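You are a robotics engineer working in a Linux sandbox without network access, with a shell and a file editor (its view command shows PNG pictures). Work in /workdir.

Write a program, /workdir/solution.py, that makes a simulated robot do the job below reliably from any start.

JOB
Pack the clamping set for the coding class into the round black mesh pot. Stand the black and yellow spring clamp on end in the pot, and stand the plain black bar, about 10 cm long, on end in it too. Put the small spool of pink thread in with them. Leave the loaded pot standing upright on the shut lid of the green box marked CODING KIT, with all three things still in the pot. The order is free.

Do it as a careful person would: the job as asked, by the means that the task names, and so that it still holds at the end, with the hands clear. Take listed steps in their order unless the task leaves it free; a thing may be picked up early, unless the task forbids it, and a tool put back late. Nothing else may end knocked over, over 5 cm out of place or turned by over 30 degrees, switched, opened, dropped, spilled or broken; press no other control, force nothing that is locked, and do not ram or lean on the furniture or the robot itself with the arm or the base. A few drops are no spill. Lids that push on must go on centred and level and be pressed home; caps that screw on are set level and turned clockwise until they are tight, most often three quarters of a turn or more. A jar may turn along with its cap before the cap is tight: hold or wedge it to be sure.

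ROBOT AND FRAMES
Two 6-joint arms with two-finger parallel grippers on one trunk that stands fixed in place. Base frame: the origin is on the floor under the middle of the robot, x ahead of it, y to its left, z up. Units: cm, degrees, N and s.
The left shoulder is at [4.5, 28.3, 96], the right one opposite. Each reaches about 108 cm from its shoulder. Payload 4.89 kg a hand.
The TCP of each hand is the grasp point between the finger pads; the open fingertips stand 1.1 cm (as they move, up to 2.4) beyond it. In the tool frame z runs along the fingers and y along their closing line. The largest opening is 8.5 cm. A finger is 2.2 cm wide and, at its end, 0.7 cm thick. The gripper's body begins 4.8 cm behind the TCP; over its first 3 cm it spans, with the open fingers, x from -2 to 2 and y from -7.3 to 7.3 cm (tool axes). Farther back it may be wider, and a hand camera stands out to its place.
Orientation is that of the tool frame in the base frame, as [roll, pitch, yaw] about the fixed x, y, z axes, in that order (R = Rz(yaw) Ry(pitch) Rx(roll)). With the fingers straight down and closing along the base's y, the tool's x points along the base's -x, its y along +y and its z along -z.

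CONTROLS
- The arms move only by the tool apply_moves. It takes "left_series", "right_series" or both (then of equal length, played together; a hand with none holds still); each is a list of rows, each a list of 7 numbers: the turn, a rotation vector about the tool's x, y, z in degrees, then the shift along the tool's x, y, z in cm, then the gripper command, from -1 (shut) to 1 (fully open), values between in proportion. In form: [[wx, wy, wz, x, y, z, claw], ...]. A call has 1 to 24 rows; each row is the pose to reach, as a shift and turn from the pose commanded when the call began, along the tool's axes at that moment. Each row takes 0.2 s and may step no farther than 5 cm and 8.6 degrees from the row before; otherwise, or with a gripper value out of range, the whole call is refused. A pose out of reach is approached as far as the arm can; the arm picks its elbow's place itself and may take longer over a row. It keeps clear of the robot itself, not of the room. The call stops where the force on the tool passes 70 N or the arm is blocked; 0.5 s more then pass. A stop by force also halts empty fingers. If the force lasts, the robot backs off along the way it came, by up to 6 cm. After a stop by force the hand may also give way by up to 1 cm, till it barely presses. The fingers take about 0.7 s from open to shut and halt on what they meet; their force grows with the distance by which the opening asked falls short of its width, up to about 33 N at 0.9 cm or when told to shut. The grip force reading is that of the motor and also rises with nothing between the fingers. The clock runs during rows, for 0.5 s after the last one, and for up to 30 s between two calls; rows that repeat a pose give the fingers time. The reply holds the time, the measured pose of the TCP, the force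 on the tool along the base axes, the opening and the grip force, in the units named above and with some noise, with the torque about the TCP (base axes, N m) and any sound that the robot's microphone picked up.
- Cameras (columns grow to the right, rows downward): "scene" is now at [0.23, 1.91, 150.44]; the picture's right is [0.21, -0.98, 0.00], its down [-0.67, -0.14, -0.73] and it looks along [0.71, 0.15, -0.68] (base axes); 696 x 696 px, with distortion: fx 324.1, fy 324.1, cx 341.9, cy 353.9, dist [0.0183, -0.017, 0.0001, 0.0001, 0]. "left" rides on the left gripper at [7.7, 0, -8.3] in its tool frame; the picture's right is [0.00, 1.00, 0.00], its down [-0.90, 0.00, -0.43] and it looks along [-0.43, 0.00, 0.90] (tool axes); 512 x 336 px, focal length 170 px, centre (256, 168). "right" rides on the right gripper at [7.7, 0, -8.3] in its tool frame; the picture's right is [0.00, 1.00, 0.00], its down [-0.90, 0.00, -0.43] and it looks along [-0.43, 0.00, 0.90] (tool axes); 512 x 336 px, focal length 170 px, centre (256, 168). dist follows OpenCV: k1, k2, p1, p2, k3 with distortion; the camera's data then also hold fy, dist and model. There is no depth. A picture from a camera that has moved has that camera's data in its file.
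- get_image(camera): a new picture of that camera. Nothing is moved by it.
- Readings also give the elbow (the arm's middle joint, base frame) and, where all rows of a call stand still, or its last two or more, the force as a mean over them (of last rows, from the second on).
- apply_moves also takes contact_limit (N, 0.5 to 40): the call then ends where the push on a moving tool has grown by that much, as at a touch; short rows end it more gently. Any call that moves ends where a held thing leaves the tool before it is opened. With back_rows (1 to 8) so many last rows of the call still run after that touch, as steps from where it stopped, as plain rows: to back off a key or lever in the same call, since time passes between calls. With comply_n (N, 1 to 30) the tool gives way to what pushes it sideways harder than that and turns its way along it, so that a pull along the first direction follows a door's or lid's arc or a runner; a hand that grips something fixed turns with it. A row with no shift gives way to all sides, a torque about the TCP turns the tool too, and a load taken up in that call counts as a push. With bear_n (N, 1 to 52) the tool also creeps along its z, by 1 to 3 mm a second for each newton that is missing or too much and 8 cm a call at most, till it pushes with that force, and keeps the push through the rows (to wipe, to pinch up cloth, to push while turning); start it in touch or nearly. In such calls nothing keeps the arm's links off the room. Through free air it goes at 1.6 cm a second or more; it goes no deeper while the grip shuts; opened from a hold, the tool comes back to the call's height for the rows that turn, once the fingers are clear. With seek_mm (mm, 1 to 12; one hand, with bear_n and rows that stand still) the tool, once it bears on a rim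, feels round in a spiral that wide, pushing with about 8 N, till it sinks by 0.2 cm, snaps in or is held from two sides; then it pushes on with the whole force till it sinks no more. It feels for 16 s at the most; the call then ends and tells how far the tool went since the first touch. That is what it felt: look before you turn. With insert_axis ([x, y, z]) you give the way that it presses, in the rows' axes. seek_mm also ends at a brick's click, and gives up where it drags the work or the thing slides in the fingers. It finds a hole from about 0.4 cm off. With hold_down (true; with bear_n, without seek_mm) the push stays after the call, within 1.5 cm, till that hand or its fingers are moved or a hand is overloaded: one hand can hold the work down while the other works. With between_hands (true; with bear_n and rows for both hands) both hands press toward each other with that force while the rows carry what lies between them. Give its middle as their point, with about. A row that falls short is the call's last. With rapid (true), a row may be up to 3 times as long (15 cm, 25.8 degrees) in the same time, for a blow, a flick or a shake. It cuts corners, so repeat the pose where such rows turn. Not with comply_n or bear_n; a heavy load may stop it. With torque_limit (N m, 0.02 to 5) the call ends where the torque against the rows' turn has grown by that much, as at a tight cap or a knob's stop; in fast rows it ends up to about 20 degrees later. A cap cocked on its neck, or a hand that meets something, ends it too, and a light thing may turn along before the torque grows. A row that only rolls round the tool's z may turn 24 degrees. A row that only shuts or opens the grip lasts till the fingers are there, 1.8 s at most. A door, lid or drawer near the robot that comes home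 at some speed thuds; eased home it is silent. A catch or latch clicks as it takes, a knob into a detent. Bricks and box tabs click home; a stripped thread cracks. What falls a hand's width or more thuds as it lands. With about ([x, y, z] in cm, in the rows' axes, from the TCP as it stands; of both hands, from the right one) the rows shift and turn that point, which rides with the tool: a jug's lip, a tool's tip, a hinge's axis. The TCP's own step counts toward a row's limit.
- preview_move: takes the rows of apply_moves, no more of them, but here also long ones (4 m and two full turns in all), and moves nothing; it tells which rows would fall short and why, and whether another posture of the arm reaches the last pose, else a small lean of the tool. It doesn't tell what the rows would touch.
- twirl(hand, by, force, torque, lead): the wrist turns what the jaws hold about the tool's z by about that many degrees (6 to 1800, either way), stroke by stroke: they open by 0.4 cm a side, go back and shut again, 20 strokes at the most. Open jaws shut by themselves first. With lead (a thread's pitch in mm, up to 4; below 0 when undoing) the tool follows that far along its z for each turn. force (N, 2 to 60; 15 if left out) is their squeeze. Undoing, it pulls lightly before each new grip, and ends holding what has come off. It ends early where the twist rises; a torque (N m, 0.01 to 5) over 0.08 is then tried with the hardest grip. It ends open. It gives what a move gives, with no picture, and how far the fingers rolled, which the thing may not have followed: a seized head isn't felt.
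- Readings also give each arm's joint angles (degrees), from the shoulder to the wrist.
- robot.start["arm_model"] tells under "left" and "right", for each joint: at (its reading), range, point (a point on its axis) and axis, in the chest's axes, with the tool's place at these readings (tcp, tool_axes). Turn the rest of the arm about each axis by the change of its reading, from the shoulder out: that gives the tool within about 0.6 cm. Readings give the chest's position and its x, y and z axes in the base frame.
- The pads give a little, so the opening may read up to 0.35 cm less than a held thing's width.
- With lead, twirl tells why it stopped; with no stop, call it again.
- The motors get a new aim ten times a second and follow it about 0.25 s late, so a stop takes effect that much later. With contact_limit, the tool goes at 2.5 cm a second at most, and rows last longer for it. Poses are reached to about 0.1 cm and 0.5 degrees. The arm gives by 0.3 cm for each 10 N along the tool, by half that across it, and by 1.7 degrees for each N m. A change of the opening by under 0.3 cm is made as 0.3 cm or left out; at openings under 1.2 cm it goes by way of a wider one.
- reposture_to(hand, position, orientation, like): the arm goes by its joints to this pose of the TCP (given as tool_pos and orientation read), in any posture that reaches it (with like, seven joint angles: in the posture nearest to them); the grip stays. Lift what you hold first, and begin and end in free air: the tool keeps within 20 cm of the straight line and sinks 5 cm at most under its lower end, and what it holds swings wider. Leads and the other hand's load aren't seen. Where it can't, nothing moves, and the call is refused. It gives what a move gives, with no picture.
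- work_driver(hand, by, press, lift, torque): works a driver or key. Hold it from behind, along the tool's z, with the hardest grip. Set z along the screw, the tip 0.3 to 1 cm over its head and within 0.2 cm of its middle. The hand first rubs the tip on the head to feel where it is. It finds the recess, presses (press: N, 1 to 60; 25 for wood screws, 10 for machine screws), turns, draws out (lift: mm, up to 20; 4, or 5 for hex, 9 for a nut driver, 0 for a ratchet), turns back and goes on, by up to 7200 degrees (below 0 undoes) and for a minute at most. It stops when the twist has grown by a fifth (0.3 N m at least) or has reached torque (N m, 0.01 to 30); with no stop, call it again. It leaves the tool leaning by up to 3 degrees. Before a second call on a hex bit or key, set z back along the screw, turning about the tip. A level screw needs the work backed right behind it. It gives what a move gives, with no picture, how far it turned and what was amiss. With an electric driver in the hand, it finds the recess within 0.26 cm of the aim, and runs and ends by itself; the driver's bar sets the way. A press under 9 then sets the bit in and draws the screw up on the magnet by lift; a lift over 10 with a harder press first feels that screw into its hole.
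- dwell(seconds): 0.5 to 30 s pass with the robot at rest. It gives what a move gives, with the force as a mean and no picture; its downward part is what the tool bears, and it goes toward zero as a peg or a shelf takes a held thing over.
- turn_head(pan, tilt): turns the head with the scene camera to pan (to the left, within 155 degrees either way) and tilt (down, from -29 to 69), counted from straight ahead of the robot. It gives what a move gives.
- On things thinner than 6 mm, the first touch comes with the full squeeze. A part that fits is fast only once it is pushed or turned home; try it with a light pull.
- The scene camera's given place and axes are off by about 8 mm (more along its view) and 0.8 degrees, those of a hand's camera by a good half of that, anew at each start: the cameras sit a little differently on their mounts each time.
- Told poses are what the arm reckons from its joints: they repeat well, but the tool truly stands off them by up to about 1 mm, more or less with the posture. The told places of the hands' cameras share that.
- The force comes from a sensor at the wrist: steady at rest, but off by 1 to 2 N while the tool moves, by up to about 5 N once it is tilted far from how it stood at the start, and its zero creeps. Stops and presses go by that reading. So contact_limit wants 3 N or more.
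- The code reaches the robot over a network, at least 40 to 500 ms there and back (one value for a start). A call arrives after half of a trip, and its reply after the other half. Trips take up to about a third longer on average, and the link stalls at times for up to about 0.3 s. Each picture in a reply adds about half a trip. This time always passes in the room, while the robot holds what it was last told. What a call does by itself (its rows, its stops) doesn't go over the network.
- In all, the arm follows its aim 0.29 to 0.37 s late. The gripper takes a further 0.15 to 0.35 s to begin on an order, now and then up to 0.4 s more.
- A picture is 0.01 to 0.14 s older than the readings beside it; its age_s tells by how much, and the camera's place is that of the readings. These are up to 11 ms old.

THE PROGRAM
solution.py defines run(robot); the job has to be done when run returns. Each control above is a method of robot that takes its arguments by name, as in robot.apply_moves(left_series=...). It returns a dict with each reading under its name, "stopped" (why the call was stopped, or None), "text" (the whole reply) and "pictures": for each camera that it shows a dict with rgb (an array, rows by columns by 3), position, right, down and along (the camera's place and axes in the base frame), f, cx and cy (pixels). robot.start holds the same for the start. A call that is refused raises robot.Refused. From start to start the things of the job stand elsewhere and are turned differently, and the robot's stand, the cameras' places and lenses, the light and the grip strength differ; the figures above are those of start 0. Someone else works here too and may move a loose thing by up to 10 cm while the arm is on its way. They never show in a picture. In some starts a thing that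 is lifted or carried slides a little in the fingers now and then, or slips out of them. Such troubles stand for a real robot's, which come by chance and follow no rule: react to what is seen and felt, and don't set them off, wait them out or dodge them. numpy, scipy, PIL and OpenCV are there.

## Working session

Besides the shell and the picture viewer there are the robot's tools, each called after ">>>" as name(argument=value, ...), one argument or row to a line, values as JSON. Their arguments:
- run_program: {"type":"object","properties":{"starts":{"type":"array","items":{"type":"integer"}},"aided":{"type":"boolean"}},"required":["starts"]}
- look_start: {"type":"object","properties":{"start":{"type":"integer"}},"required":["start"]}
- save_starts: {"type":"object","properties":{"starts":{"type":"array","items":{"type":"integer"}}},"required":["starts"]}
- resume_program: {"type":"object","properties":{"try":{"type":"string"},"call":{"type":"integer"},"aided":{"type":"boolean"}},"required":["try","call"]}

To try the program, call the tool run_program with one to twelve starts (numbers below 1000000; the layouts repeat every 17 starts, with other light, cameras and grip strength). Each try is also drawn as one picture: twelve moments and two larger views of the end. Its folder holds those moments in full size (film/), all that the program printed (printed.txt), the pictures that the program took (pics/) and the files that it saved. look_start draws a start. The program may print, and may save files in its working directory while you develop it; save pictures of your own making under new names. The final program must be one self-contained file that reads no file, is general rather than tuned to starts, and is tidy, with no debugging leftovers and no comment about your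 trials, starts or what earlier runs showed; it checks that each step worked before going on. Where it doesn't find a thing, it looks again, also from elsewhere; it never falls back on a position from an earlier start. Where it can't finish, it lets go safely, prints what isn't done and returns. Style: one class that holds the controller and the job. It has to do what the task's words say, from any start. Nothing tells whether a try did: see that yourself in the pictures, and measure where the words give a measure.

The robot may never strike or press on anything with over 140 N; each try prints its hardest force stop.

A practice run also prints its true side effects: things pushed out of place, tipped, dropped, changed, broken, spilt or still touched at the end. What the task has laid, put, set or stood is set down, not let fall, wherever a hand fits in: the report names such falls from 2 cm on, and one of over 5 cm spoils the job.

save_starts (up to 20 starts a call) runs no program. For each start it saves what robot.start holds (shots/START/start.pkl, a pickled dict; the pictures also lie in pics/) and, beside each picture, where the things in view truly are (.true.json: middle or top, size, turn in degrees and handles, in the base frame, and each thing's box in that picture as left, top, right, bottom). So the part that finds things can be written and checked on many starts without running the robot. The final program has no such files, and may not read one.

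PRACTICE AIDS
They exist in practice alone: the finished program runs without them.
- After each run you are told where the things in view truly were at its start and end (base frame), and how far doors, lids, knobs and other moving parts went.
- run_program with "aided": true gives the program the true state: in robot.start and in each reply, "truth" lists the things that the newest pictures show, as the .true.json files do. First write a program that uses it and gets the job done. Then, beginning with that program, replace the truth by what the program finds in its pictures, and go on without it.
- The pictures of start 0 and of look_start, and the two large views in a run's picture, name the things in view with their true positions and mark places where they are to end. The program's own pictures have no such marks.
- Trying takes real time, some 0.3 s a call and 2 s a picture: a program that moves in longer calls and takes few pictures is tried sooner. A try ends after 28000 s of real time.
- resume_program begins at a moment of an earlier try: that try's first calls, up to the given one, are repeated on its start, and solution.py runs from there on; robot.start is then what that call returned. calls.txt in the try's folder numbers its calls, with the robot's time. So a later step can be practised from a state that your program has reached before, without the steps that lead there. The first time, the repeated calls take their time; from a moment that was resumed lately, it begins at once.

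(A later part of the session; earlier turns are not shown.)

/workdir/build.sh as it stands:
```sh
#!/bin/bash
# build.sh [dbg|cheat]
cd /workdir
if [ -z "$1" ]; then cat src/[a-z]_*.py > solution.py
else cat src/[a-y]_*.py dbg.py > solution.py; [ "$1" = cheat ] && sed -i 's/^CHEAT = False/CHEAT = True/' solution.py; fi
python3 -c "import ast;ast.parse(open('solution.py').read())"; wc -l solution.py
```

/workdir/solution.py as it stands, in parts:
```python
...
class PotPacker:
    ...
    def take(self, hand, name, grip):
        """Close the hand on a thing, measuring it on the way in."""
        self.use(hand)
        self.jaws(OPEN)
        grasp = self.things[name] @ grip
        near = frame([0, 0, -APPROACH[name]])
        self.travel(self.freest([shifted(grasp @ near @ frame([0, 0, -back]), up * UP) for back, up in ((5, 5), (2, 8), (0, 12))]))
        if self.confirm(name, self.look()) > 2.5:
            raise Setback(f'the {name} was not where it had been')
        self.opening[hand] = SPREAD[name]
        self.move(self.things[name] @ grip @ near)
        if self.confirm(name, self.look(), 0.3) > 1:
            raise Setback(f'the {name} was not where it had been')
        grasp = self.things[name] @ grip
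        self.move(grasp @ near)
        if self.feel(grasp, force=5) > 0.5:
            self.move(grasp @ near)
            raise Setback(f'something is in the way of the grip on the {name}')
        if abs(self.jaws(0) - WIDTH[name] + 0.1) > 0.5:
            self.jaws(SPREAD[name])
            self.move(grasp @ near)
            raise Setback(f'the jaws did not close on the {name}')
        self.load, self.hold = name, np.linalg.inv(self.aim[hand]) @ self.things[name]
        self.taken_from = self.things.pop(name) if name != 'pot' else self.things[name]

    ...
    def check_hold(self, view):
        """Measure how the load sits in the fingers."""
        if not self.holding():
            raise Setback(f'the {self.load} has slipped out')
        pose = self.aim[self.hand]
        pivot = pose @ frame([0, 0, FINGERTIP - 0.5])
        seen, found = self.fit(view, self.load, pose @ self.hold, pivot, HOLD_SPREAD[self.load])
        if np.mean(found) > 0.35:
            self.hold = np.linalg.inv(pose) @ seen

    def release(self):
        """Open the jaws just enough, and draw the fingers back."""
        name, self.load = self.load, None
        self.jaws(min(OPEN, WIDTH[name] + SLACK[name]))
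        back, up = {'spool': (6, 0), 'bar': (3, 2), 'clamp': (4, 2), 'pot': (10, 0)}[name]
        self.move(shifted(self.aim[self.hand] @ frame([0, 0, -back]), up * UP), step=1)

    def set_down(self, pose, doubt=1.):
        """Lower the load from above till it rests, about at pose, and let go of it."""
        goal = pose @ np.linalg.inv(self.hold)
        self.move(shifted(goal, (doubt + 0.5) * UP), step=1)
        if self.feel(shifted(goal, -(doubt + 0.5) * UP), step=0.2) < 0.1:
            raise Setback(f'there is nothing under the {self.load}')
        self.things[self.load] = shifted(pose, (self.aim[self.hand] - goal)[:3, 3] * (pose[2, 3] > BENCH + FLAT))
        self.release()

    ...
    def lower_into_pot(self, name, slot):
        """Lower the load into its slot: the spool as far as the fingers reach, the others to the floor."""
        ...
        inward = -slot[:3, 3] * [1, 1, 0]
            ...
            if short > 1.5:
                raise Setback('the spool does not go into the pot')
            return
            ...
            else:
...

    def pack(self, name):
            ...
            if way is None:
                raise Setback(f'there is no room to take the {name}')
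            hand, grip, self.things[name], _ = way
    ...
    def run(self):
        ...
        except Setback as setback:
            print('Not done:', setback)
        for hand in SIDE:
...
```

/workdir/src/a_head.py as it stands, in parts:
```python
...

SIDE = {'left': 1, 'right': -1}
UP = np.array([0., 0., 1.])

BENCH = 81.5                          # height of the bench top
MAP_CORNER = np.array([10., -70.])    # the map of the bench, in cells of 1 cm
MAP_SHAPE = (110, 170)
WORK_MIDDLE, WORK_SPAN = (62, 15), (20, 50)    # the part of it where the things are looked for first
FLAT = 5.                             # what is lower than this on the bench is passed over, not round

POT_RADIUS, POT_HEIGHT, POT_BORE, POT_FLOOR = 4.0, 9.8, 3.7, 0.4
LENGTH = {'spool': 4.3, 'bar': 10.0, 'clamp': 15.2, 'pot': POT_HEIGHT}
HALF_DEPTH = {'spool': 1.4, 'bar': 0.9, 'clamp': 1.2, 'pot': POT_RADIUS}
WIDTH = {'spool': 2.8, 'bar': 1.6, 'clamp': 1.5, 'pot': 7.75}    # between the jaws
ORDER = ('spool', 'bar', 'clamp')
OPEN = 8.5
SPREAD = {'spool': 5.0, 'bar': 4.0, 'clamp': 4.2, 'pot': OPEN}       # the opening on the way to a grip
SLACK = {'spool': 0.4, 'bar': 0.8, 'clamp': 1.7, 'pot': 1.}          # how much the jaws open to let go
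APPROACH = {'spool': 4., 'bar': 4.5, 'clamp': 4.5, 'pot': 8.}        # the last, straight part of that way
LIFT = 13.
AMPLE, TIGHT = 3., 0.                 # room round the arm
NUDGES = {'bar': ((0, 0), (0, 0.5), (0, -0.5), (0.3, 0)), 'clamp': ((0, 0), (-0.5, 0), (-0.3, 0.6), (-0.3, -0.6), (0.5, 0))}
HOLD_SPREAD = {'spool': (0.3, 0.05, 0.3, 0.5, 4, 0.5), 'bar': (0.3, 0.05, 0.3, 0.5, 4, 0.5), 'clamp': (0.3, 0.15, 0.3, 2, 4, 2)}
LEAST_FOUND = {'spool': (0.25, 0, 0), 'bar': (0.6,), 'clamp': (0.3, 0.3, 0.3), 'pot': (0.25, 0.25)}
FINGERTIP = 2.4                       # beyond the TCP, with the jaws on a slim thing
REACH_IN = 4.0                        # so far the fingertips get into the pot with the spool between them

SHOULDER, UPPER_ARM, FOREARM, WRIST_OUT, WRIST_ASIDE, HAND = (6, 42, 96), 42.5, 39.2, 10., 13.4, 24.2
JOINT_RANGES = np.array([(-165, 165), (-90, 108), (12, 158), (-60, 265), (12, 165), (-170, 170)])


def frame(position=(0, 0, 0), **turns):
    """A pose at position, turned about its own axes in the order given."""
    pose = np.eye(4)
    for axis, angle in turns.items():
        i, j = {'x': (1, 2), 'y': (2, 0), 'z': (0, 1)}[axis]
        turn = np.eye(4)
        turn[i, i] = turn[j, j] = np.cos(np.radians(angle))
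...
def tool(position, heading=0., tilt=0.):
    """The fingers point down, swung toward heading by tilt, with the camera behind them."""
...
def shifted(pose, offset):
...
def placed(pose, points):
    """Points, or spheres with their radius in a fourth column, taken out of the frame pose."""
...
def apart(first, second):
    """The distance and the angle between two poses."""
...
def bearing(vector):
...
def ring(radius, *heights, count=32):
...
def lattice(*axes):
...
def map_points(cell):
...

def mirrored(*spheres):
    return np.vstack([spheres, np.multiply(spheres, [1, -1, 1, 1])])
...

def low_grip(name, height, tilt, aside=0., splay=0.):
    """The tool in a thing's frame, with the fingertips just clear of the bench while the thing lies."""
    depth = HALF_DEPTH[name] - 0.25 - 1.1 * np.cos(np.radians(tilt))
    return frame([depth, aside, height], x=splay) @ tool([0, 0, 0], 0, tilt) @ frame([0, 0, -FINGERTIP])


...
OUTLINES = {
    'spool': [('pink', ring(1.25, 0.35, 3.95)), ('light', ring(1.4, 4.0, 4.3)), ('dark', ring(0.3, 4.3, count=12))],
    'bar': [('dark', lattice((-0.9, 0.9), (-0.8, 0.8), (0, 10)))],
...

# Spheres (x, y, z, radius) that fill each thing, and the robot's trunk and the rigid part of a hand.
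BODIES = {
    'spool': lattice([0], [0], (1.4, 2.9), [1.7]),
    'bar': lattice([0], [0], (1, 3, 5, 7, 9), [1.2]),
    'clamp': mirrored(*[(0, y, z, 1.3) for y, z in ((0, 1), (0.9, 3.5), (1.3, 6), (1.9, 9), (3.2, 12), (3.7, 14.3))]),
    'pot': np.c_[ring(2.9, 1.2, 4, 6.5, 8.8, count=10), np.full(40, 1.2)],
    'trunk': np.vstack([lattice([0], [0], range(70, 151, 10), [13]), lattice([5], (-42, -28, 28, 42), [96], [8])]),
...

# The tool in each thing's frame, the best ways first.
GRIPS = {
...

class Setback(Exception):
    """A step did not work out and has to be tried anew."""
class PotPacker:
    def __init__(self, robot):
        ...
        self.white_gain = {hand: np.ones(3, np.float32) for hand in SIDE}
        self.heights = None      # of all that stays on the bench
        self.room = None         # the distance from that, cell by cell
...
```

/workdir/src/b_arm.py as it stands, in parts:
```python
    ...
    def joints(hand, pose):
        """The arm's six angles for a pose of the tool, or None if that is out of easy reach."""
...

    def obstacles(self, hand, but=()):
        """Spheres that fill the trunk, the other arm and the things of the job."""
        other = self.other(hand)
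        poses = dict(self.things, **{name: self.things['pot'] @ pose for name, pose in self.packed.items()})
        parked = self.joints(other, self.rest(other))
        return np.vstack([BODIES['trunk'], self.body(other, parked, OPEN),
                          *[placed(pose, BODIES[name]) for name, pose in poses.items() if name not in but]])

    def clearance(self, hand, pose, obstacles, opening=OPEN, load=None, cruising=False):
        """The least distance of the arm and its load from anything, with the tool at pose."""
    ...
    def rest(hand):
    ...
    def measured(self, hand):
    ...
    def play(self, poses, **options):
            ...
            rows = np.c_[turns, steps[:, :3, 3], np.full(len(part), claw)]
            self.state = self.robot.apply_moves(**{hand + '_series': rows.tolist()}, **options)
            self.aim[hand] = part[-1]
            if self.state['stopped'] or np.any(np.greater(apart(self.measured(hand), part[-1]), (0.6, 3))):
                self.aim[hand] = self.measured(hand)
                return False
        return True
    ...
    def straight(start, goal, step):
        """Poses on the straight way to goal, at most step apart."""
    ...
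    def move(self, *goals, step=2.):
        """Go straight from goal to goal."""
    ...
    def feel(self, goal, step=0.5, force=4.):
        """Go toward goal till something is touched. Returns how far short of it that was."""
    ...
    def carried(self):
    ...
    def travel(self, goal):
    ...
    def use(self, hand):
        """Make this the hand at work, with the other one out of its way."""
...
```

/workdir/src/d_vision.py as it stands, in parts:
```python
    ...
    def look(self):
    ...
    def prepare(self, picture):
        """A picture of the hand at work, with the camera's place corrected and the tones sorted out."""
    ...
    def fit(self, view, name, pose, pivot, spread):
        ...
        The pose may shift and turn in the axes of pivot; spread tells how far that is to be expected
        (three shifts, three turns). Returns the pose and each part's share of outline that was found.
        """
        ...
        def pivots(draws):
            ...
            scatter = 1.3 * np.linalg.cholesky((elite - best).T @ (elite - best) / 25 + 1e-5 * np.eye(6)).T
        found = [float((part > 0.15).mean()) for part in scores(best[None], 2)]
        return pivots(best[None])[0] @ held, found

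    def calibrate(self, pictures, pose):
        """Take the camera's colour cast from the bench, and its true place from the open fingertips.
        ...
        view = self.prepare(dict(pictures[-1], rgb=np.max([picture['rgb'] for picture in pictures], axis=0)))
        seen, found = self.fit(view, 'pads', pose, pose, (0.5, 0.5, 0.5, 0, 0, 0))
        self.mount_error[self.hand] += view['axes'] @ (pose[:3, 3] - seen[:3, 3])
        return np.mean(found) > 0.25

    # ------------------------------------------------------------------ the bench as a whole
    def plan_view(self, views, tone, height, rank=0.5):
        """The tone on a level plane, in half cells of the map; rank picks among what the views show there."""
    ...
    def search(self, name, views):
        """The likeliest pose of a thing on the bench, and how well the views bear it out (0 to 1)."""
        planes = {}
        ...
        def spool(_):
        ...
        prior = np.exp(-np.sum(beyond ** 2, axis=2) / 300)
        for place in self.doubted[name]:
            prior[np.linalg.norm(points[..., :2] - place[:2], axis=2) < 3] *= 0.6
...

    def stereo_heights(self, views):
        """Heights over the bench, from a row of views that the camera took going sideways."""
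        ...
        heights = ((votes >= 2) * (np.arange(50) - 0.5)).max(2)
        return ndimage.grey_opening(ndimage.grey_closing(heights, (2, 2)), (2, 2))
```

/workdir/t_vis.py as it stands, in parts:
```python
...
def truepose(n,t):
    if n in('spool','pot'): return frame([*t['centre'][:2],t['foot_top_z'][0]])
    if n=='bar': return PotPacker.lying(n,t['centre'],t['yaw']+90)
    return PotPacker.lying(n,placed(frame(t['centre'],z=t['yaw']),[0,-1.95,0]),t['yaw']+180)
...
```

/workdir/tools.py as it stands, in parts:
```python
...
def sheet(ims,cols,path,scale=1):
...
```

View /workdir/v/a.png

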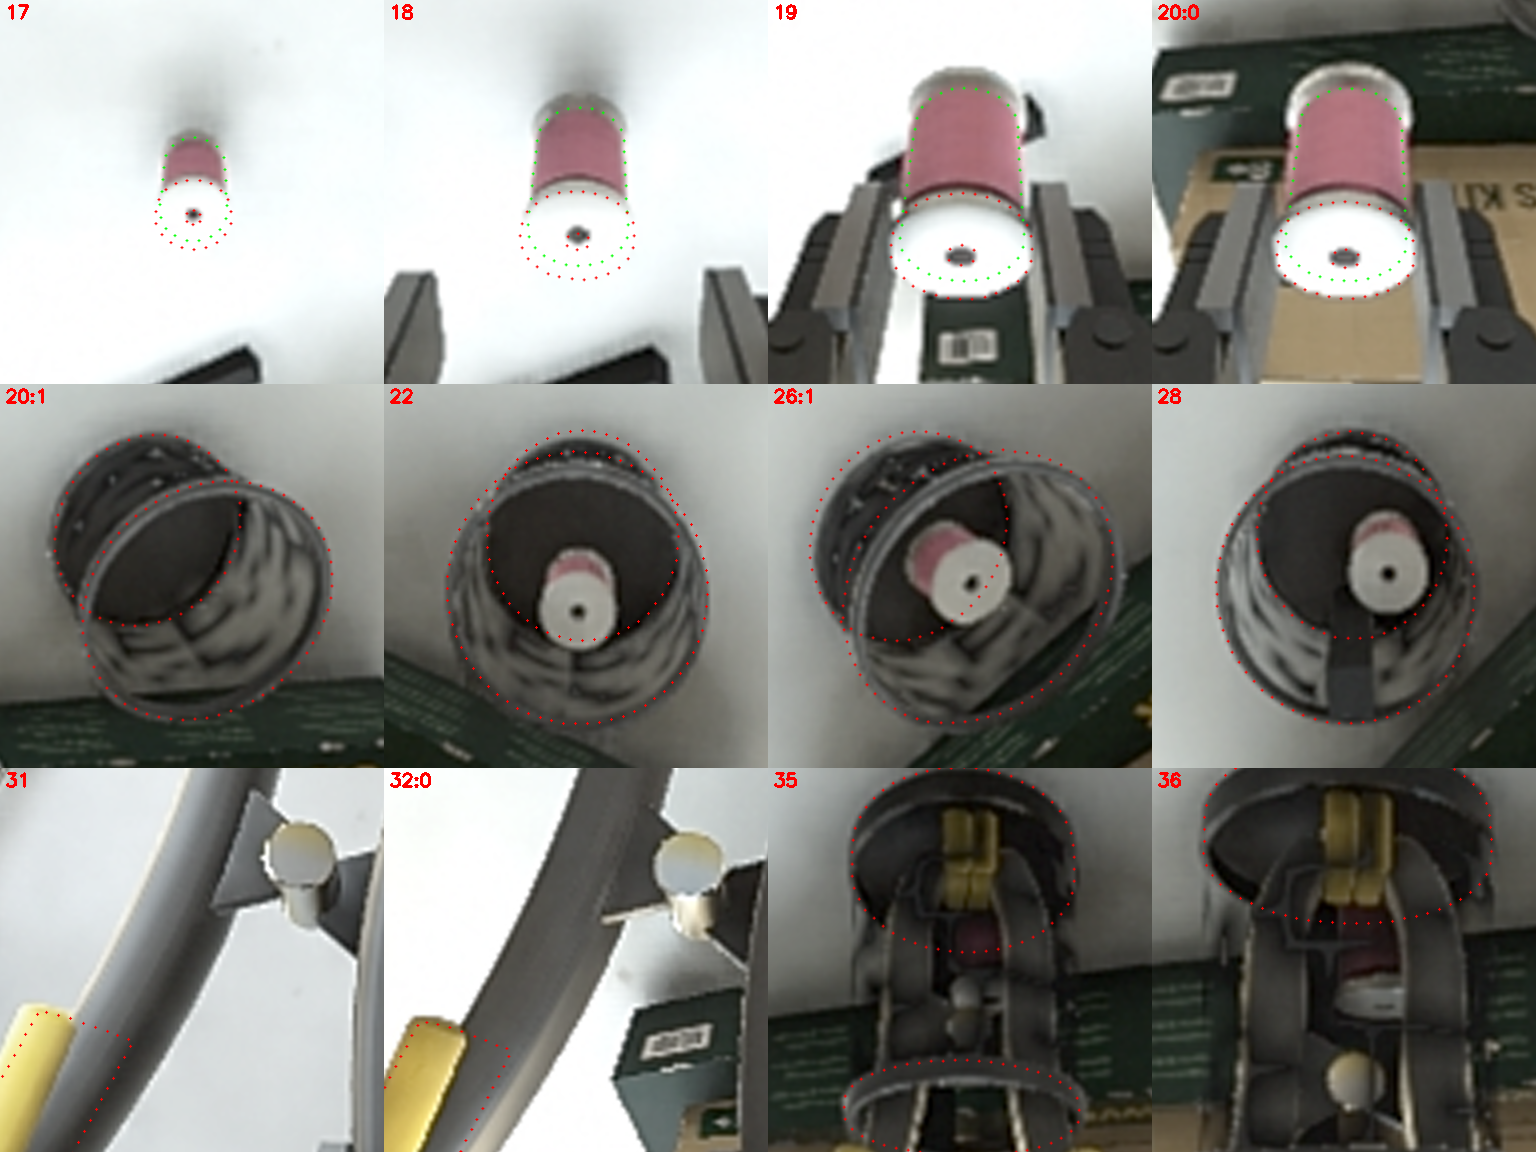

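```bash
cd /workdir && cp -r src src_old1 && python3 - <<'E'
import re
a=open('src/a_head.py').read()
start=a.index("SIDE = {"); end=a.index("def frame(")
a=a[:start]+'''SIDE = {'left': 1, 'right': -1}
UP = np.array([0., 0., 1.])
PATIENCE = 16    # setbacks before the job is given up

# The arms, and their grippers.
SHOULDER, UPPER_ARM, FOREARM, WRIST_OUT, WRIST_ASIDE, HAND = (6, 42, 96), 42.5, 39.2, 10., 13.4, 24.2
JOINT_RANGES = np.array([(-165, 165), (-90, 108), (12, 158), (-60, 265), (12, 165), (-170, 170)])
OPEN = 8.5
FINGERTIP = 2.4           # beyond the TCP, with the jaws on a slim thing
REACH_IN = 4.             # so far the fingertips get into the pot with the spool between them
LIFT = 14.
AMPLE, TIGHT = 3., 0.8    # room round an arm

# The bench, and its map in cells of 1 cm.
BENCH = 81.5
MAP_CORNER, MAP_SHAPE = np.array([10., -70.]), (110, 170)
WORK_MIDDLE, WORK_SPAN = (62, 15), (20, 50)    # the part of it where the things are looked for first
FLAT = 5.                                      # what is lower than this is passed over, not round

# The things.
ORDER = ('spool', 'bar', 'clamp')
POT_RADIUS, POT_HEIGHT, POT_BORE, POT_FLOOR = 4.0, 9.8, 3.7, 0.4
LENGTH = {'spool': 4.3, 'bar': 10.0, 'clamp': 15.2, 'pot': POT_HEIGHT}
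HALF_DEPTH = {'spool': 1.4, 'bar': 0.9, 'clamp': 1.2, 'pot': POT_RADIUS}
WIDTH = {'spool': 2.75, 'bar': 1.6, 'clamp': 1.5, 'pot': 7.8}       # between the jaws
SPREAD = {'spool': 5.0, 'bar': 4.0, 'clamp': 4.2, 'pot': OPEN}      # the opening on the way to a grip
APPROACH = {'spool': 4., 'bar': 4.5, 'clamp': 4.5, 'pot': 8.}       # the last, straight part of that way
SLACK = {'spool': 0.45, 'bar': 0.8, 'clamp': 1.7, 'pot': 0.7}       # how much the jaws open to let go
RETREAT = {'spool': (6, 0), 'bar': (3, 2), 'clamp': (4, 2), 'pot': (10, 0)}    # then back, and up

# Where to try in turn if a foot lands on something: ahead, and aside from the spool.
NUDGES = {'bar': ((0, 0), (0, 0.6), (0.3, 0), (-0.3, 1.2), (-1, 1.8), (0, -0.6)),
          'clamp': ((0, 0), (-0.5, 0), (-0.3, 0.7), (0, 1.3), (0.5, 0.5), (-0.3, -0.7))}


'''+a[end:]
a=a.replace('''def low_grip(name, height, tilt, aside=0., splay=0.):
    """The tool in a thing's frame, with the fingertips just clear of the bench while the thing lies."""
    depth = HALF_DEPTH[name] - 0.25 - 1.1 * np.cos(np.radians(tilt))
    return frame([depth, aside, height], x=splay) @ tool([0, 0, 0], 0, tilt) @ frame([0, 0, -FINGERTIP])
''','''def low_grip(name, height, tilt, handle=0, roll=0):
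    """The tool in a thing's frame, with the fingertips just clear of the bench while the thing lies."""
    depth = HALF_DEPTH[name] - 0.25 - 1.1 * abs(np.cos(np.radians(tilt)))
    return frame([depth, 3.55 * handle, height], x=-15 * handle, y=180 - tilt) @ frame([0, 0, -FINGERTIP], z=roll)


def standing(place, yaw=0.):
    return frame([*place[:2], BENCH], z=yaw)


def lying(name, place, yaw):
    """The pose of a thing that lies on the bench with its top end toward yaw."""
    return frame([*place[:2], BENCH + HALF_DEPTH[name]], z=yaw, y=90) @ frame([0, 0, -LENGTH[name] / 2])


def upright(pose):
    return pose[2, 2] > 0.7


def middle(name, pose):
    return placed(pose, [0, 0, LENGTH[name] / 2])
''')
a=a.replace("""'spool': [('pink', ring(1.25, 0.35, 3.95)), ('light', ring(1.4, 4.0, 4.3)), ('dark', ring(0.3, 4.3, count=12))],""",
"""'spool': [('pink', ring(1.3, 0.35, 3.95)), ('light', ring(1.38, 4.3)), ('dark', ring(0.25, 4.3, count=12))],""")
a=a.replace('''
# Spheres (x, y, z, radius) that fill''','''
# The share of each of these outlines that has to be found for a thing to count as seen.
LEAST_FOUND = {'spool': (0.25, 0, 0), 'bar': (0.6,), 'clamp': (0.3, 0.3, 0.3), 'pot': (0.05, 0.25)}

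# Spheres (x, y, z, radius) that fill''')
s=a.index("# The tool in each thing's frame"); e=a.index("class Setback")
a=a[:s]+'''# The tool in each thing's frame, the best ways first: to stand the thing in its place,
GRIPS = {
    'spool': [tool([-0.4, 0, 3.5], 0, 16) @ frame([0, 0, -FINGERTIP])],
    'bar': [low_grip('bar', height, tilt) for height, tilt in ((8.2, 46), (8.4, 54), (8.7, 62))],
    'clamp': [low_grip('clamp', 12.2, tilt, handle) for tilt in (55, 48, 63, 71) for handle in (1, -1)],
    'pot': [tool([0.2, 0, 7.7], 0, 58)],
}

# and just to move it to a better place on the bench, a spool that lies included.
OTHER_GRIPS = {
    'spool': [low_grip('spool', 2.4, tilt) for tilt in (48, 40)],
    'bar': [low_grip('bar', height, tilt, 0, roll) for height in (5, 8) for tilt in (90, 65) for roll in (0, 180)],
    'clamp': [low_grip('clamp', 12.2, tilt, handle, roll)
              for tilt in (85, 65, 110, 130) for roll in (0, 180) for handle in (1, -1)],
    'pot': GRIPS['pot'],
}


'''+a[e:]
s=a.index("        self.heights = None")
a=a[:s]+'''        self.room = None          # for each cell over the bench, its distance from all that stays there
        self.bare = None          # for each cell of the bench, how far round it the bench is bare
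        self.lid = None           # the middle of the kit box's lid
        self.things = {}          # the pose in which each thing last rested
        self.doubted = {name: [] for name in LENGTH}    # places where a close look found nothing
        self.lost = []            # what has to be looked for
        self.packed = []          # what is in the pot
        self.inspected = False    # whether the pot has been looked into since it last changed
        self.setbacks = 0
        self.hand = 'left'        # the hand at work
        self.load = None          # the name of what it holds
        self.hold = None          # the pose of that in the tool's frame
'''
open('src/a_head.py','w').write(a)

b=open('src/b_arm.py').read()
b=b.replace('''    def obstacles(self, hand, but=()):
        """Spheres that fill the trunk, the other arm and the things of the job."""
        other = self.other(hand)
        poses = dict(self.things, **{name: self.things['pot'] @ pose for name, pose in self.packed.items()})
        parked = self.joints(other, self.rest(other))
        return np.vstack([BODIES['trunk'], self.body(other, parked, OPEN),
                          *[placed(pose, BODIES[name]) for name, pose in poses.items() if name not in but]])
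''','''    def obstacles(self, hand, *but):
        """Spheres that fill the trunk, the other arm and the things of the job that are at rest."""
        other = self.other(hand)
        away = [part for name in (self.load, *self.lost, *but) for part in self.with_contents(name)]
        return np.vstack([BODIES['trunk'], self.body(other, self.joints(other, self.rest(other)), OPEN),
                          *[placed(pose, BODIES[name]) for name, pose in self.things.items() if name not in away]])
''')
b=b.replace('''            self.state = self.robot.apply_moves(**{hand + '_series': rows.tolist()}, **options)
''','''            try:
                self.state = self.robot.apply_moves(**{hand + '_series': rows.tolist()}, **options)
            except self.robot.Refused as refusal:
                raise Setback(f'a move was refused ({refusal})') from refusal
''')
open('src/b_arm.py','w').write(b)

d=open('src/d_vision.py').read()
d=d.replace('''        (three shifts, three turns). Returns the pose and each part's share of outline that was found.''','''        (three shifts, three turns). Returns the pose, each part's share of outline that was found,
        and a merit by which to compare fits.''')
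d=d.replace('''        found = [float((part > 0.15).mean()) for part in scores(best[None], 2)]
        return pivots(best[None])[0] @ held, found
''','''        parts = list(scores(best[None], 2))
        found = [float((part > 0.15).mean()) for part in parts]
        return pivots(best[None])[0] @ held, found, np.mean([part.mean() for part in parts]) - 0.002 * best @ best

    def best_fit(self, view, name, guesses, least):
        """The pose from the best of the fits to (pose, pivot, spread), or None if it finds too little."""
        pose, found, _ = max((self.fit(view, name, *guess) for guess in guesses), key=lambda fit: fit[2])
        return pose if np.all(np.greater_equal(found, least)) else None
''')
d=d.replace("seen, found = self.fit(view, 'pads'","seen, found, _ = self.fit(view, 'pads'")
s=d.index("        for place in self.doubted[name]:"); e=d.index("    def stereo_heights")
d=d[:s]+'''        if name in self.things:
            prior *= 0.6 + 0.4 * np.exp(-(map_distance([middle(name, self.things[name])], 0.5) / 20) ** 2)
        for place in self.doubted[name]:
            prior[map_distance([place], 0.5) < 3] *= 0.6
        for other in set(self.things) - {name, self.load, *self.packed}:
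            prior[map_distance(placed(self.things[other], BODIES[other]), 0.5) < 2] *= 0.5
        scores = np.array([score(yaw) for yaw in yaws]) * prior
        turn, i, j = np.unravel_index(np.argmax(scores), scores.shape)
        return standing(points[i, j]) if len(yaws) == 1 else lying(name, points[i, j], yaws[turn])

'''+d[e:]
d=d.replace('"""The likeliest pose of a thing on the bench, and how well the views bear it out (0 to 1)."""','"""The likeliest pose of a thing on the bench."""')
open('src/d_vision.py','w').write(d)
a=open('src/a_head.py').read()
a=a.replace('''def mirrored(''','''def map_distance(places, cell=1.):
    """How far each cell of the map lies from the nearest of these places."""
    points = map_points(cell)[..., :2]
    return cdist(points.reshape(-1, 2), np.array(places)[:, :2]).min(1).reshape(points.shape[:2])


def mirrored(''')
open('src/a_head.py','w').write(a)
E
cat > src/e_find.py <<'E'

    def find_lid(self, views, heights):
        """The middle of the widest level, green top that stands on the bench."""
        heights = ndimage.grey_closing(heights, (5, 5))
        widest = np.zeros(MAP_SHAPE, bool)
        for level in range(int(FLAT), 45):
            top = ndimage.binary_opening(np.abs(heights - level) < 1.7, np.ones((12, 12)))
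            if top.sum() > widest.sum() and np.mean(self.plan_view(views, 'green', level)[::2, ::2][top] > 0) > 0.4:
                widest = top
        if not widest.any():
            raise Setback('the kit box is not to be seen')
        return map_points(1)[widest].mean(0) + np.median(heights[widest]) * UP

    def sweep(self):
        """Views from a row of places high over the bench; after a setback, from another row."""
        reach, height = ((49, 131), (54, 127), (45, 128))[self.setbacks % 3]
        views = []
        for y in range(62, -19, -10):
            pose = tool([reach, y * SIDE[self.hand], height], 0, 18)
            if self.joints(self.hand, pose) is not None:
                self.travel(pose)
                views.append(self.look())
        return views

    def survey(self):
        """Calibrate both hands' cameras, map the bench and find everything on it."""
        low = []
        for hand, ys in (('right', (10, -5, -20, -35)), ('left', (0, 15, 30, 45))):
            self.use(hand)
            self.jaws(OPEN)
            pictures = []
            for y in ys:
                self.travel(tool([43 + 3 * (self.setbacks % 3), y, 112]))
                pictures.append(self.picture())
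            self.calibrate(pictures, self.measured(hand))
            low += [self.prepare(picture) for picture in pictures]
        high = self.sweep()
        heights = self.stereo_heights(high)
        self.lid = self.find_lid(high, heights)
        for name in ('pot', 'clamp', 'spool', 'bar'):
            self.things[name] = self.search(name, low + high)
            near = map_distance(placed(self.things[name], BODIES[name])) < 3.7
            heights[near & (heights < (POT_HEIGHT + 4 if name == 'pot' else FLAT + 3))] = 0
        solid = (heights[..., None] >= np.arange(70)) & (heights[..., None] > FLAT)
        self.room = ndimage.distance_transform_edt(~solid) - 0.5
        plain = (self.plan_view(high, 'light', 0) > 0.4) & (self.plan_view(high, 'colour', 0) < 0.1)
        self.bare = ndimage.distance_transform_edt(ndimage.binary_closing(plain))[::2, ::2] / 2

    # ------------------------------------------------------------------ keeping track of the things

    def with_contents(self, name):
        return [name, *self.packed] if name == 'pot' else [name]

    def note(self, name, pose):
        """Take note of a thing's new pose. What is in the pot goes along with it."""
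        change = pose @ np.linalg.inv(self.things[name])
        for part in self.with_contents(name):
            self.things[part] = change @ self.things[part]

    def seek(self, name):
        """Look over the whole bench for a thing that is not where it was."""
        pose = self.search(name, self.sweep())
        if name == 'pot':
            pose[:3, :3] = self.things[name][:3, :3]
            self.inspected = False
        self.note(name, pose)
        self.lost.remove(name)

    @staticmethod
    def resting(name, pose, doubt):
        """The guess for a fit to a thing that rests within doubt of pose."""
        return pose, frame(middle(name, pose)), (doubt, doubt, 0, 0, 0, 0 if upright(pose) else 6 * doubt)

    def refine(self, view, name, doubt):
        """The pose of a thing that rests about where it is thought to, or None if the view denies that."""
        poses = [self.things[name]]
        if name == 'spool':
            place = middle(name, poses[0])
            poses += [lying(name, place, yaw) for yaw in range(0, 360, 30)] if upright(poses[0]) else [standing(place)]
        return self.best_fit(view, name, [self.resting(name, pose, doubt) for pose in poses], LEAST_FOUND[name])

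    def confirm(self, view, name, doubt):
        """Measure a thing where it is thought to be. It is a setback if it lies much farther off than doubt."""
        before, pose = self.things[name], self.refine(view, name, doubt)
        if pose is None:
            self.doubted[name].append(middle(name, before))
            self.lost.append(name)
            raise Setback(f'the {name} is not where it was')
        self.note(name, pose)
        if max(np.divide(apart(before, pose), (1, 8))) > 3 * doubt:
            raise Setback(f'the {name} is off its place')
E
python3 - <<'E'
d=open('/workdir/src/d_vision.py').read()
d=d.replace('''        self.mount_error[self.hand] += view['axes'] @ (pose[:3, 3] - seen[:3, 3])
        return np.mean(found) > 0.25
''','''        if np.mean(found) < 0.25:
            raise Setback('the fingertips are not to be seen')
        self.mount_error[self.hand] += view['axes'] @ (pose[:3, 3] - seen[:3, 3])
''')
open('/workdir/src/d_vision.py','w').write(d)
E
cat > src/f_plan.py <<'E'

    # ------------------------------------------------------------------ planning

    def slots(self, heading, side):
        """Where each thing is to stand if the clamp is brought along heading.

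        The spool and the bar share the far half of the pot; the clamp leans in over them from the near wall.
        """
        foot = self.things['pot'][:3, 3]
        return {'spool': frame(foot, z=heading - 44 * side) @ frame([2.15, 0, POT_FLOOR]),
                'bar': frame(foot, z=heading + 37 * side) @ frame([2.4, 0, POT_FLOOR]),
                'clamp': frame(foot, z=heading) @ frame([-1.8, 0, POT_FLOOR], y=7),
                'pot': frame(foot, z=heading)}

    def likenesses(self, name):
        """The poses that all fit a thing as it rests. The pot is taken square to the clamp in it."""
        pose = self.things[name]
        if name == 'clamp':
            return [pose]
        if not upright(pose):
            return [pose, pose @ frame([0, 0, LENGTH[name]], x=180)]
        headings = range(-180, 180, 20)
        if name == 'pot' and 'clamp' in self.packed:
            headings = bearing(self.things['clamp'][:3, 0]) + lattice((0, 180), range(-30, 31, 10)).sum(1)
        return [frame(pose[:3, 3], z=heading) for heading in headings]

    def room_to_take(self, hand, name, grasp, obstacles):
        poses = grasp, grasp @ frame([0, 0, -APPROACH[name]]), shifted(grasp, 6 * UP), shifted(grasp, LIFT * UP)
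        return min(AMPLE, *[self.clearance(hand, pose, obstacles, SPREAD[name]) for pose in poses])

    def ways_to_take(self, name, grips):
        """For each hand and grip the roomiest way to take a thing: (room, hand, grip, the thing's pose)."""
        ways = []
        for hand in SIDE:
            obstacles = self.obstacles(hand, name)
            for rank, grip in enumerate(grips):
                rooms = [(self.room_to_take(hand, name, pose @ grip, obstacles), pose) for pose in self.likenesses(name)]
                room, pose = max(rooms, key=lambda way: way[0] + 0.2 * way[1][0, 0])
                handiness = 0.003 * SIDE[hand] * pose[1, 3] - 0.4 * rank / len(grips)
                ways.append((room + handiness, hand, grip, pose))
        return sorted(ways, key=lambda way: -way[0])

    def room_to_place(self, hand, name, goal, obstacles):
        if name == 'pot':
            return self.room_to_take(hand, name, goal, obstacles)
        poses = shifted(goal, (2 if name == 'spool' else 0) * UP), shifted(goal, (POT_HEIGHT + 2) * UP)
        return min(AMPLE, *[self.clearance(hand, pose, obstacles, WIDTH[name] + 1) for pose in poses])

    def plan(self, name):
        """How to pack a thing so that the rest of the job stays easy: (hand, grip, its pose now, its slot).

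        Of the ways to arrange the pot that agree with what is in it, the roomiest for the arms is taken.
        Returns None if there is too little room.
        """
        ways = {'pot': [(AMPLE, hand, GRIPS['pot'][0], None) for hand in SIDE]}
        for other in ORDER:
            if other == self.load:
                ways[other] = [(AMPLE, self.hand, np.linalg.inv(self.hold), None)]
            elif other not in self.packed:
                ways[other] = self.ways_to_take(other, GRIPS[other])
        obstacles = {hand: self.obstacles(hand, *LENGTH) for hand in SIDE}
        layouts = []
        for heading, side in itertools.product(range(-100, 101, 10), (1, -1)):
            slots = self.slots(heading, side)
            misfit = sum(np.linalg.norm((middle(other, slots[other]) - middle(other, self.things[other]))[:2])
                         for other in self.packed)
            layouts.append((2 * misfit + abs(heading) / 200, slots))
        best = (-np.inf, None)
        for cost, slots in sorted(layouts, key=lambda layout: layout[0]):
            if 1.3 * AMPLE - cost <= best[0]:
                break
            choice = dict.fromkeys(ways, (0, None))
            for other, options in ways.items():
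                for room, hand, grip, pose in options:
                    if room > choice[other][0]:
                        room = min(room, self.room_to_place(hand, other, slots[other] @ grip, obstacles[hand]))
                        if room > choice[other][0]:
                            choice[other] = room, (hand, grip, pose, slots[other])
            rooms = [room for room, _ in choice.values() if room > 0]
            merit = 0.3 * sum(rooms) / len(choice) + min(rooms, default=0) - cost
            if merit > best[0] and choice[name][0] > (0 if self.load else TIGHT):
                best = (merit, choice[name][1])
        return best[1]

    def open_place(self):
        """A pose on the bare bench in which the load can be left, and then be taken again with ease."""
        name, here = self.load, self.aim[self.hand][:3, 3]
        obstacles = {hand: self.obstacles(hand) for hand in SIDE}
        others = obstacles[self.hand]

        def margin(pose):
            body = placed(pose, BODIES[name])
            bare = ndimage.map_coordinates(self.bare, (body[:, :2] - MAP_CORNER).T, order=1)
            free = (cdist(body[:, :3], others[:, :3]) - others[:, 3]).min(1)
            return min(5, *(np.minimum(bare, free) - body[:, 3])) - 0.03 * np.linalg.norm(middle(name, pose) - here)

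        def ease(pose):
            now = self.room_to_take(self.hand, name, pose @ np.linalg.inv(self.hold), others)
            later = max(self.room_to_take(hand, name, pose @ GRIPS[name][0], obstacles[hand]) for hand in SIDE)
            return min(now, later, margin(pose)) + 0.1 * margin(pose)

        poses = [standing(place, yaw) if name in ('spool', 'pot') else lying(name, place, yaw)
                 for place in lattice(range(46, 78, 4), range(-35, 61, 5)) for yaw in range(-180, 180, 30)]
        best = max(sorted(poses, key=margin)[-200:], key=ease)
        if ease(best) < 0:
            raise Setback(f'there is no place to leave the {name}')
        return best

    def freest(self, poses):
        """The first of poses that leaves the hand at work ample room, or else the roomiest."""
        obstacles, load = self.obstacles(self.hand), self.carried()
        return max(poses, key=lambda pose: min(AMPLE, self.clearance(self.hand, pose, obstacles, OPEN, load, True)))
E
cat > src/g_job.py <<'E'

    # ------------------------------------------------------------------ handling

    def rise(self, height):
        """Take the hand at work straight up till it is that high over the bench."""
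        short = BENCH + height - self.aim[self.hand][2, 3]
        if short > 0.5:
            self.move(shifted(self.aim[self.hand], short * UP), step=1.5)

    def take(self, name, hand, grip, pose):
        """Close the hand on a thing, measuring it on the way in, and lift it."""
        self.things[name] = pose
        self.use(hand)
        self.jaws(OPEN)
        near = grip @ frame([0, 0, -APPROACH[name]])
        self.travel(self.freest([shifted(pose @ near @ frame([0, 0, -back]), (up + self.setbacks % 3) * UP)
                                 for back, up in ((5, 5), (2, 8), (0, 12))]))
        self.confirm(self.look(), name, 0.8)
        self.opening[hand] = SPREAD[name]
        self.move(self.things[name] @ near)
        self.confirm(self.look(), name, 0.3)
        self.move(self.things[name] @ near)
        if self.feel(self.things[name] @ grip, force=5) > 0.5 or not self.clasps(name, self.jaws(0)):
            self.jaws(SPREAD[name])
            self.move(self.things[name] @ near, step=1)
            raise Setback(f'the jaws did not close on the {name}')
        self.load, self.hold = name, np.linalg.inv(self.aim[hand]) @ self.things[name]
        self.move(shifted(self.aim[hand], LIFT * UP), step=1.5)
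        self.check_hold(self.look())

    @staticmethod
    def clasps(name, opening):
        return abs(opening - WIDTH[name]) < 0.5

    def check_hold(self, view):
        """Measure how the load sits in the fingers, where it may have slid and swung. Returns its pose."""
        name, pose = self.load, self.aim[self.hand]
        if not self.clasps(name, self.state[self.hand + '_opening']):
            raise Setback(f'the {name} has slipped out')
        if name != 'pot':
            pads = frame([0, 0, FINGERTIP - 0.7])
            spread = (0.3, 0.15, 0.3, 2, 5, 2) if name == 'clamp' else (0.2, 0.05, 0.2, 0.5, 4, 0.5)
            guesses = [(pose @ pads @ frame(y=swing) @ np.linalg.inv(pads) @ self.hold, pose @ pads, spread)
                       for swing in range(-72, 73, 12)]
            seen = self.best_fit(view, name, guesses, LEAST_FOUND[name])
            if seen is not None:
                self.hold = np.linalg.inv(pose) @ seen
        return pose @ self.hold

    def release(self):
        """Open the jaws just enough, and draw the fingers back."""
        name, self.load = self.load, None
        self.note(name, self.aim[self.hand] @ self.hold)
        self.jaws(WIDTH[name] + SLACK[name])
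        back, up = RETREAT[name]
        self.move(shifted(self.aim[self.hand] @ frame([0, 0, -back]), up * UP), step=1)

    def set_down(self, pose, doubt):
        """Lower the load from above till it rests, within doubt of pose, and let go of it."""
        goal = pose @ np.linalg.inv(self.hold)
        self.move(shifted(goal, doubt * UP), step=1)
        if self.feel(shifted(goal, -doubt * UP), step=0.2) < 0.1:
            raise Setback(f'there is nothing under the {self.load}')
        if not self.clasps(self.load, self.state[self.hand + '_opening']):
            raise Setback(f'the {self.load} has slipped out')
        self.inspected &= self.load != 'pot'
        self.release()

    def carry_level(self, goals, height):
        """Take the load, kept level, at that height over the bench to above the freest of these poses."""
        grip = np.linalg.inv(self.hold)
        self.rise(height + grip[2, 3])
        start, obstacles, load = self.aim[self.hand], self.obstacles(self.hand), self.carried()

        def way(goal):
            return self.straight(start, shifted(goal @ grip, (BENCH + height - goal[2, 3]) * UP), 2)

        def room(goal):
            return min(AMPLE, self.clearance(self.hand, goal @ grip, obstacles),
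                       *[self.clearance(self.hand, pose, obstacles, OPEN, load) for pose in way(goal)])

        goal = max(goals, key=room)
        if room(goal) < 0 or not self.play(way(goal)):
            raise Setback(f'there is no way for the {self.load}')
        return goal

    def put_aside(self):
        """Leave the load in an open place on the bench."""
        name, pose = self.load, self.open_place()
        if name == 'pot':
            self.carry_level([pose], LIFT)
        else:
            self.travel(shifted(pose, (FLAT + 3) * UP) @ np.linalg.inv(self.hold))
            self.check_hold(self.look())
        self.set_down(pose, 1.5)
        self.note(name, pose)

    def make_room(self, name):
        """Move a thing that is awkward to get at, or else its nearest neighbour, to an open place."""
        def distance(other):
            return np.linalg.norm(middle(other, self.things[other]) - middle(name, self.things[name]))

        for other in sorted(set(LENGTH) - set(self.packed), key=distance):
            grips = GRIPS if upright(self.things[other]) else OTHER_GRIPS
            room, *way = self.ways_to_take(other, grips[other])[0]
            if room > -0.3:
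                self.take(other, *way)
                self.put_aside()
                return
        raise Setback(f'there is no room to take the {name}')

    # ------------------------------------------------------------------ the job

    def inspect_pot(self):
        """Look down into the pot, and see that it stands where it should with all that was put in."""
        pot = self.things['pot'][:3, 3]
        aside = 0 if self.load is None else -9 if self.hold[1, 3] > 0 else 9
        self.travel(self.freest([frame(pot, z=heading) @ tool([ahead, aside, height], 0, 10)
                                 for height in (24, 28, 33) for heading in (0, -30, 30) for ahead in (3, 0)]))
        view = self.look()
        self.confirm(view, 'pot', 0.8)
        if 'spool' in self.packed:
            pose = self.best_fit(view, 'spool', [self.resting('spool', shifted(standing(middle('spool', self.things['spool'])), POT_FLOOR * UP), 0.6)], (0, 0.5, 0.5))
            if pose is not None:
                self.things['spool'] = pose
        if 'clamp' in self.packed:
            pose = self.things['clamp']
            pose = self.best_fit(view, 'clamp', [(pose, frame(middle('clamp', pose)), (0.8, 0.8, 0.2, 5, 5, 10))], (0, 0.3, 0.3))
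            if pose is not None:
                self.things['clamp'] = pose
        self.inspected = True

    def lower_spool(self, slot):
        """Lower the spool toward its slot as far as the fingers reach into the pot."""
        goal = slot @ np.linalg.inv(self.hold)
        goal = shifted(goal, (BENCH + POT_HEIGHT - REACH_IN - placed(goal, [0, 0, FINGERTIP])[2]) * UP)
        if self.feel(shifted(goal, 1.2 * UP)) + self.feel(goal, step=0.2, force=3) > 1.8:
            raise Setback('the spool does not go into the pot')

    def lower_to_floor(self, slot):
        """Lower the load till it stands on the floor of the pot, in its slot or as near to that as it will go."""
        away = -np.sign(slot[:3, 1] @ (middle('spool', self.things['spool']) - slot[:3, 3]))
        height = LENGTH['spool'] + 1.2
        for ahead, aside in NUDGES[self.load]:
            goal = slot @ frame([ahead, aside * away, 0]) @ np.linalg.inv(self.hold)
            if (self.feel(shifted(goal, height * UP)) < 0.6 and self.feel(shifted(goal, 1.2 * UP)) < 0.3
                    and self.feel(shifted(goal, -1.2 * UP), step=0.2) < 2.2):
                return
            self.move(shifted(self.aim[self.hand], 1.5 * UP), step=1)
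            height = self.aim[self.hand][2, 3] - goal[2, 3]
        raise Setback(f'the {self.load} does not get to the floor of the pot')

    def insert(self, name, slot):
        """Stand the load in the pot, measuring both just above the rim and again before letting go."""
        slot = np.linalg.inv(self.things['pot']) @ slot
        above = shifted(slot, -0.25 * slot[:3, 3] * [1, 1, 0] + (POT_HEIGHT + 1.5) * UP)
        self.travel(self.things['pot'] @ above @ np.linalg.inv(self.hold))
        for attempt in range(3):
            view = self.look()
            pose = self.check_hold(view)
            self.confirm(view, 'pot', 0.4)
            self.move(self.things['pot'] @ above @ np.linalg.inv(self.hold), step=1)
            if apart(pose, self.things['pot'] @ above)[0] < 0.8:
                break
        if self.feel(shifted(self.aim[self.hand], -3 * UP)) > 0.5:
            raise Setback(f'the {name} has caught on the rim')
        (self.lower_spool if name == 'spool' else self.lower_to_floor)(self.things['pot'] @ slot)
        view = self.look()
        foot = self.check_hold(view)[:2, 3]
        self.confirm(view, 'pot', 0.5)
        if np.linalg.norm(foot - self.things['pot'][:2, 3]) > POT_BORE:
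            raise Setback(f'the {name} has missed the pot')
        self.packed.append(name)
        self.inspected = False
        self.release()

    def pack(self, name):
        """Take the next step toward having a thing in the pot."""
        toppled = name == 'spool' and not self.load and not upright(self.things[name])
        way = None if toppled else self.plan(name)
        if self.load and way:
            self.insert(name, way[3])
        elif self.load:
            self.put_aside()
            raise Setback(f'there was no room over the pot with the {name} held like that')
        elif way:
            self.take(name, *way[:3])
        else:
            self.make_room(name if toppled or self.ways_to_take(name, GRIPS[name])[0][0] <= TIGHT else 'pot')

    def shelve(self):
        """Stand the loaded pot on the lid."""
        if self.load is None:
            room, *way = self.ways_to_take('pot', GRIPS['pot'])[0]
            if room < 0:
                raise Setback('there is no room to take the pot')
            self.take('pot', *way)
        goals = [frame(self.lid, z=-SIDE[self.hand] * turn) for turn in (0, 15, 30, 45, -15)]
        goal = self.carry_level(goals, self.lid[2] - BENCH + 5)
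        self.picture()
        self.set_down(goal, 3)
        self.picture()
        self.move(shifted(self.aim[self.hand], [-3, 0, 10]))
        self.picture()

    def shelved(self):
        return 'pot' in self.things and self.load is None and self.things['pot'][2, 3] > BENCH + FLAT

    def advance(self):
        """Take the next step of the job."""
        left = [name for name in ORDER if name not in self.packed]
        if self.room is None:
            self.survey()
        elif self.lost:
            self.seek(self.lost[0])
        elif self.load not in (None, left[0] if left else 'pot'):
            self.put_aside()
        elif not self.inspected and self.load != 'pot':
            self.inspect_pot()
        elif left:
            self.pack(left[0])
        else:
            self.shelve()

    def recover(self):
        """After a setback, see whether the load is still held, and get clear of the bench."""
        self.state = self.robot.dwell(seconds=1)
        if self.load and not self.clasps(self.load, self.state[self.hand + '_opening']):
            name, self.load = self.load, None
            self.note(name, shifted(self.things[name], (self.aim[self.hand] @ self.hold - self.things[name])[:3, 3] * [1, 1, 0]))
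            self.lost.append(name)
        self.rise(27 if self.load else 20)
        if self.load is None:
            self.jaws(OPEN)

    def run(self):
        troubled = False
        while not self.shelved() and self.setbacks <= PATIENCE:
            try:
                if troubled:
                    self.recover()
                    troubled = False
                self.advance()
            except Setback as setback:
                print(f'Setback: {setback}.')
                self.setbacks += 1
                troubled = True
        if not self.shelved():
            print('Not done')
        for hand in SIDE:
            self.use(hand)
E
cat > dbg.py <<'E'


import pickle, sys, time, traceback, builtins
NAMES = {'spool': 'thread spool', 'pot': 'pen pot', 'bar': 'black spacer bar', 'clamp': 'spring clamp'}
CHEAT = False
def truepose(n, t):
    if n == 'pot' or n == 'spool' and t['tilt'] < 45: return frame([*t['centre'][:2], t['foot_top_z'][0]])
    if n == 'bar': return lying(n, t['centre'], t['yaw'] + 90)
    if n == 'spool': return None
    return lying(n, placed(frame(t['centre'], z=t['yaw']), [0, -1.95, 0]), t['yaw'] + 180)
class Dbg(PotPacker):
    log, truth, trace, nfit = [], {}, [], 0
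    def say(s, *a):
        s.trace.append(f"{s.state['time']:6.1f} " + ' '.join(str(np.round(x, 2).tolist()) if isinstance(x, (np.ndarray, float, list, np.floating)) else str(x) for x in a))
    def picture(s):
        r = s.robot.get_image(camera=s.hand); T = {t['name']: t for t in r.get('truth', [])}; s.truth.update(T)
        tag = '/'.join(f.name for f in traceback.extract_stack()[:-1] if f.name not in ('look', 'run', 'advance', '<module>') and hasattr(PotPacker, f.name))
        s.log.append(dict(tag=tag, hand=s.hand, pic=r['pictures'][s.hand], truth=T, aim=s.aim[s.hand], load=s.load, hold=s.hold, things=dict(s.things), packed=list(s.packed), mount=s.mount_error[s.hand].copy(), gain=s.white_gain[s.hand], fits=[], time=s.state['time'], opening=s.state[s.hand + '_opening']))
        if 'survey' not in tag and 'sweep' not in tag:
            s.say('PIC', len(s.log) - 1, tag, *[f"{n}:{T[N]['centre']} t{T[N]['tilt']} z{T[N]['foot_top_z'][0]}" for n, N in NAMES.items() if N in T and (n == s.load or n in s.packed or n == 'pot')])
        return r['pictures'][s.hand]
    def fit(s, view, name, pose, pivot, spread):
        out = super().fit(view, name, pose, pivot, spread); s.tried = getattr(s, 'tried', []) + [(name, pose, pivot, spread, *out)]
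        return out
    def best_fit(s, view, name, guesses, *a):
        s.tried = []; res = super().best_fit(view, name, guesses, *a)
        k = int(np.argmax([f[6] for f in s.tried])); f = s.tried[k]; s.log[-1]['fits'].append(f); out = f[4]; err = ''
        if NAMES[name] in s.log[-1]['truth']:
            c = s.truth[NAMES[name]]['centre']
            err = min([placed(out, [0, y, LENGTH[name] / 2]) - c for y in ((1.95, -1.95) if name == 'clamp' else (0,))], key=np.linalg.norm)
        s.say('  fit', name, f'{k}/{len(s.tried)}', 'found', f[5], 'm', float(f[6]), 'moved', np.array(apart(f[1], out)), 'err', err, 'NONE' if res is None else '')
        return res
    def refine(s, view, name, *a):
        pose = s.things[name]; out = super().refine(view, name, *a)
        if CHEAT and NAMES[name] in s.log[-1]['truth']:
            tp = truepose(name, s.truth[NAMES[name]])
            if tp is not None and np.linalg.norm(middle(name, tp) - middle(name, pose)) < 2.5 and (out is None or np.linalg.norm(middle(name, tp) - middle(name, out)) > 0.6):
                s.say('  CHEAT', name); builtins.print('CHEAT', name, len(s.log) - 1)
                if name in ('spool', 'pot'): return shifted(pose, (tp - pose)[:3, 3]) if upright(pose) else tp
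                return tp if tp[:3, 2] @ pose[:3, 2] > 0 else tp @ frame([0, 0, LENGTH[name]], x=180)
        return out
    def play(s, poses, **o):
        ok = super().play(poses, **o); h = s.hand
        snd = [l[:80] for l in s.state['text'].split('\n') if 'sound' in l or 'heard' in l]
        why = s.state['stopped'] or ''
        if not ok or snd: s.say('  STOP', h, 'touch' if 'as much as was asked' in why else why[:110], 'short', (s.aim[h] - poses[-1])[:3, 3], 'F', s.state[h + '_contact_force'], 'op', s.state[h + '_opening'], 'z', s.aim[h][2, 3], *snd)
        return ok
    def jaws(s, w):
        r = super().jaws(w)
        if w < 1: s.say('  grip', r, s.state[s.hand + '_grasp_force'])
        return r
    def plan(s, name):
        t = time.process_time(); w = super().plan(name)
        s.say('plan', name, *([w[0], 'tilt', float(np.degrees(np.arccos(-w[1][2, 2]))), 'slot', bearing(w[3][:3, 0])] if w else [None]), 'cpu', time.process_time() - t)
        return w
    def search(s, name, views):
        p = super().search(name, views); s.say('search', name, middle(name, p), 'true', s.truth.get(NAMES[name], {}).get('centre'), s.truth.get(NAMES[name], {}).get('tilt')); return p
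    def survey(s):
        super().survey(); s.say('survey lid', s.lid, 'true', s.truth.get('kit box', {}).get('centre'), 'mount', s.mount_error['left'], s.mount_error['right'])
def run(robot):
    global print
    j = Dbg(robot)
    def print(*a): j.say('PRINT', *a); builtins.print(*a)
    try: j.run()
    finally:
        pickle.dump(dict(log=j.log, room=None if j.room is None else j.room.astype(np.float16), bare=j.bare, lid=j.lid), open('log.pkl', 'wb')); open('trace.txt', 'w').write('\n'.join(j.trace) + '\n')
E
./build.sh cheat
cat > t_b.py <<'E'
from t_vis import *
out=[]
for d in sorted(glob.glob('runs/008_*')):
    L=pickle.load(open(d+'/log.pkl','rb'))['log']; j=PotPacker(Fake)
    V=[]
    for e in L:
        if 'survey/sweep' in e['tag']: j.hand=e['hand']; j.mount_error[j.hand]=e['mount']; j.white_gain[j.hand]=e['gain']; V.append(j.prepare(e['pic']))
    l,c=j.plan_view(V,'light',0),j.plan_view(V,'colour',0)
    plain=(l>.4)&(c<.1); bare=ndimage.distance_transform_edt(ndimage.binary_closing(plain))/2
    for m in (l,c*4,bare/12): out.append(cv2.resize(cv2.cvtColor((np.clip(m[:50:-1,::-1],0,1)*255).astype(np.uint8),8),None,fx=1.3,fy=1.3))
sheet(out,3,'v/a.png')
E
sed -i 's/PotPacker.lying/lying/g' t_vis.py; python3 t_b.py
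```

```text
1124 solution.py
```

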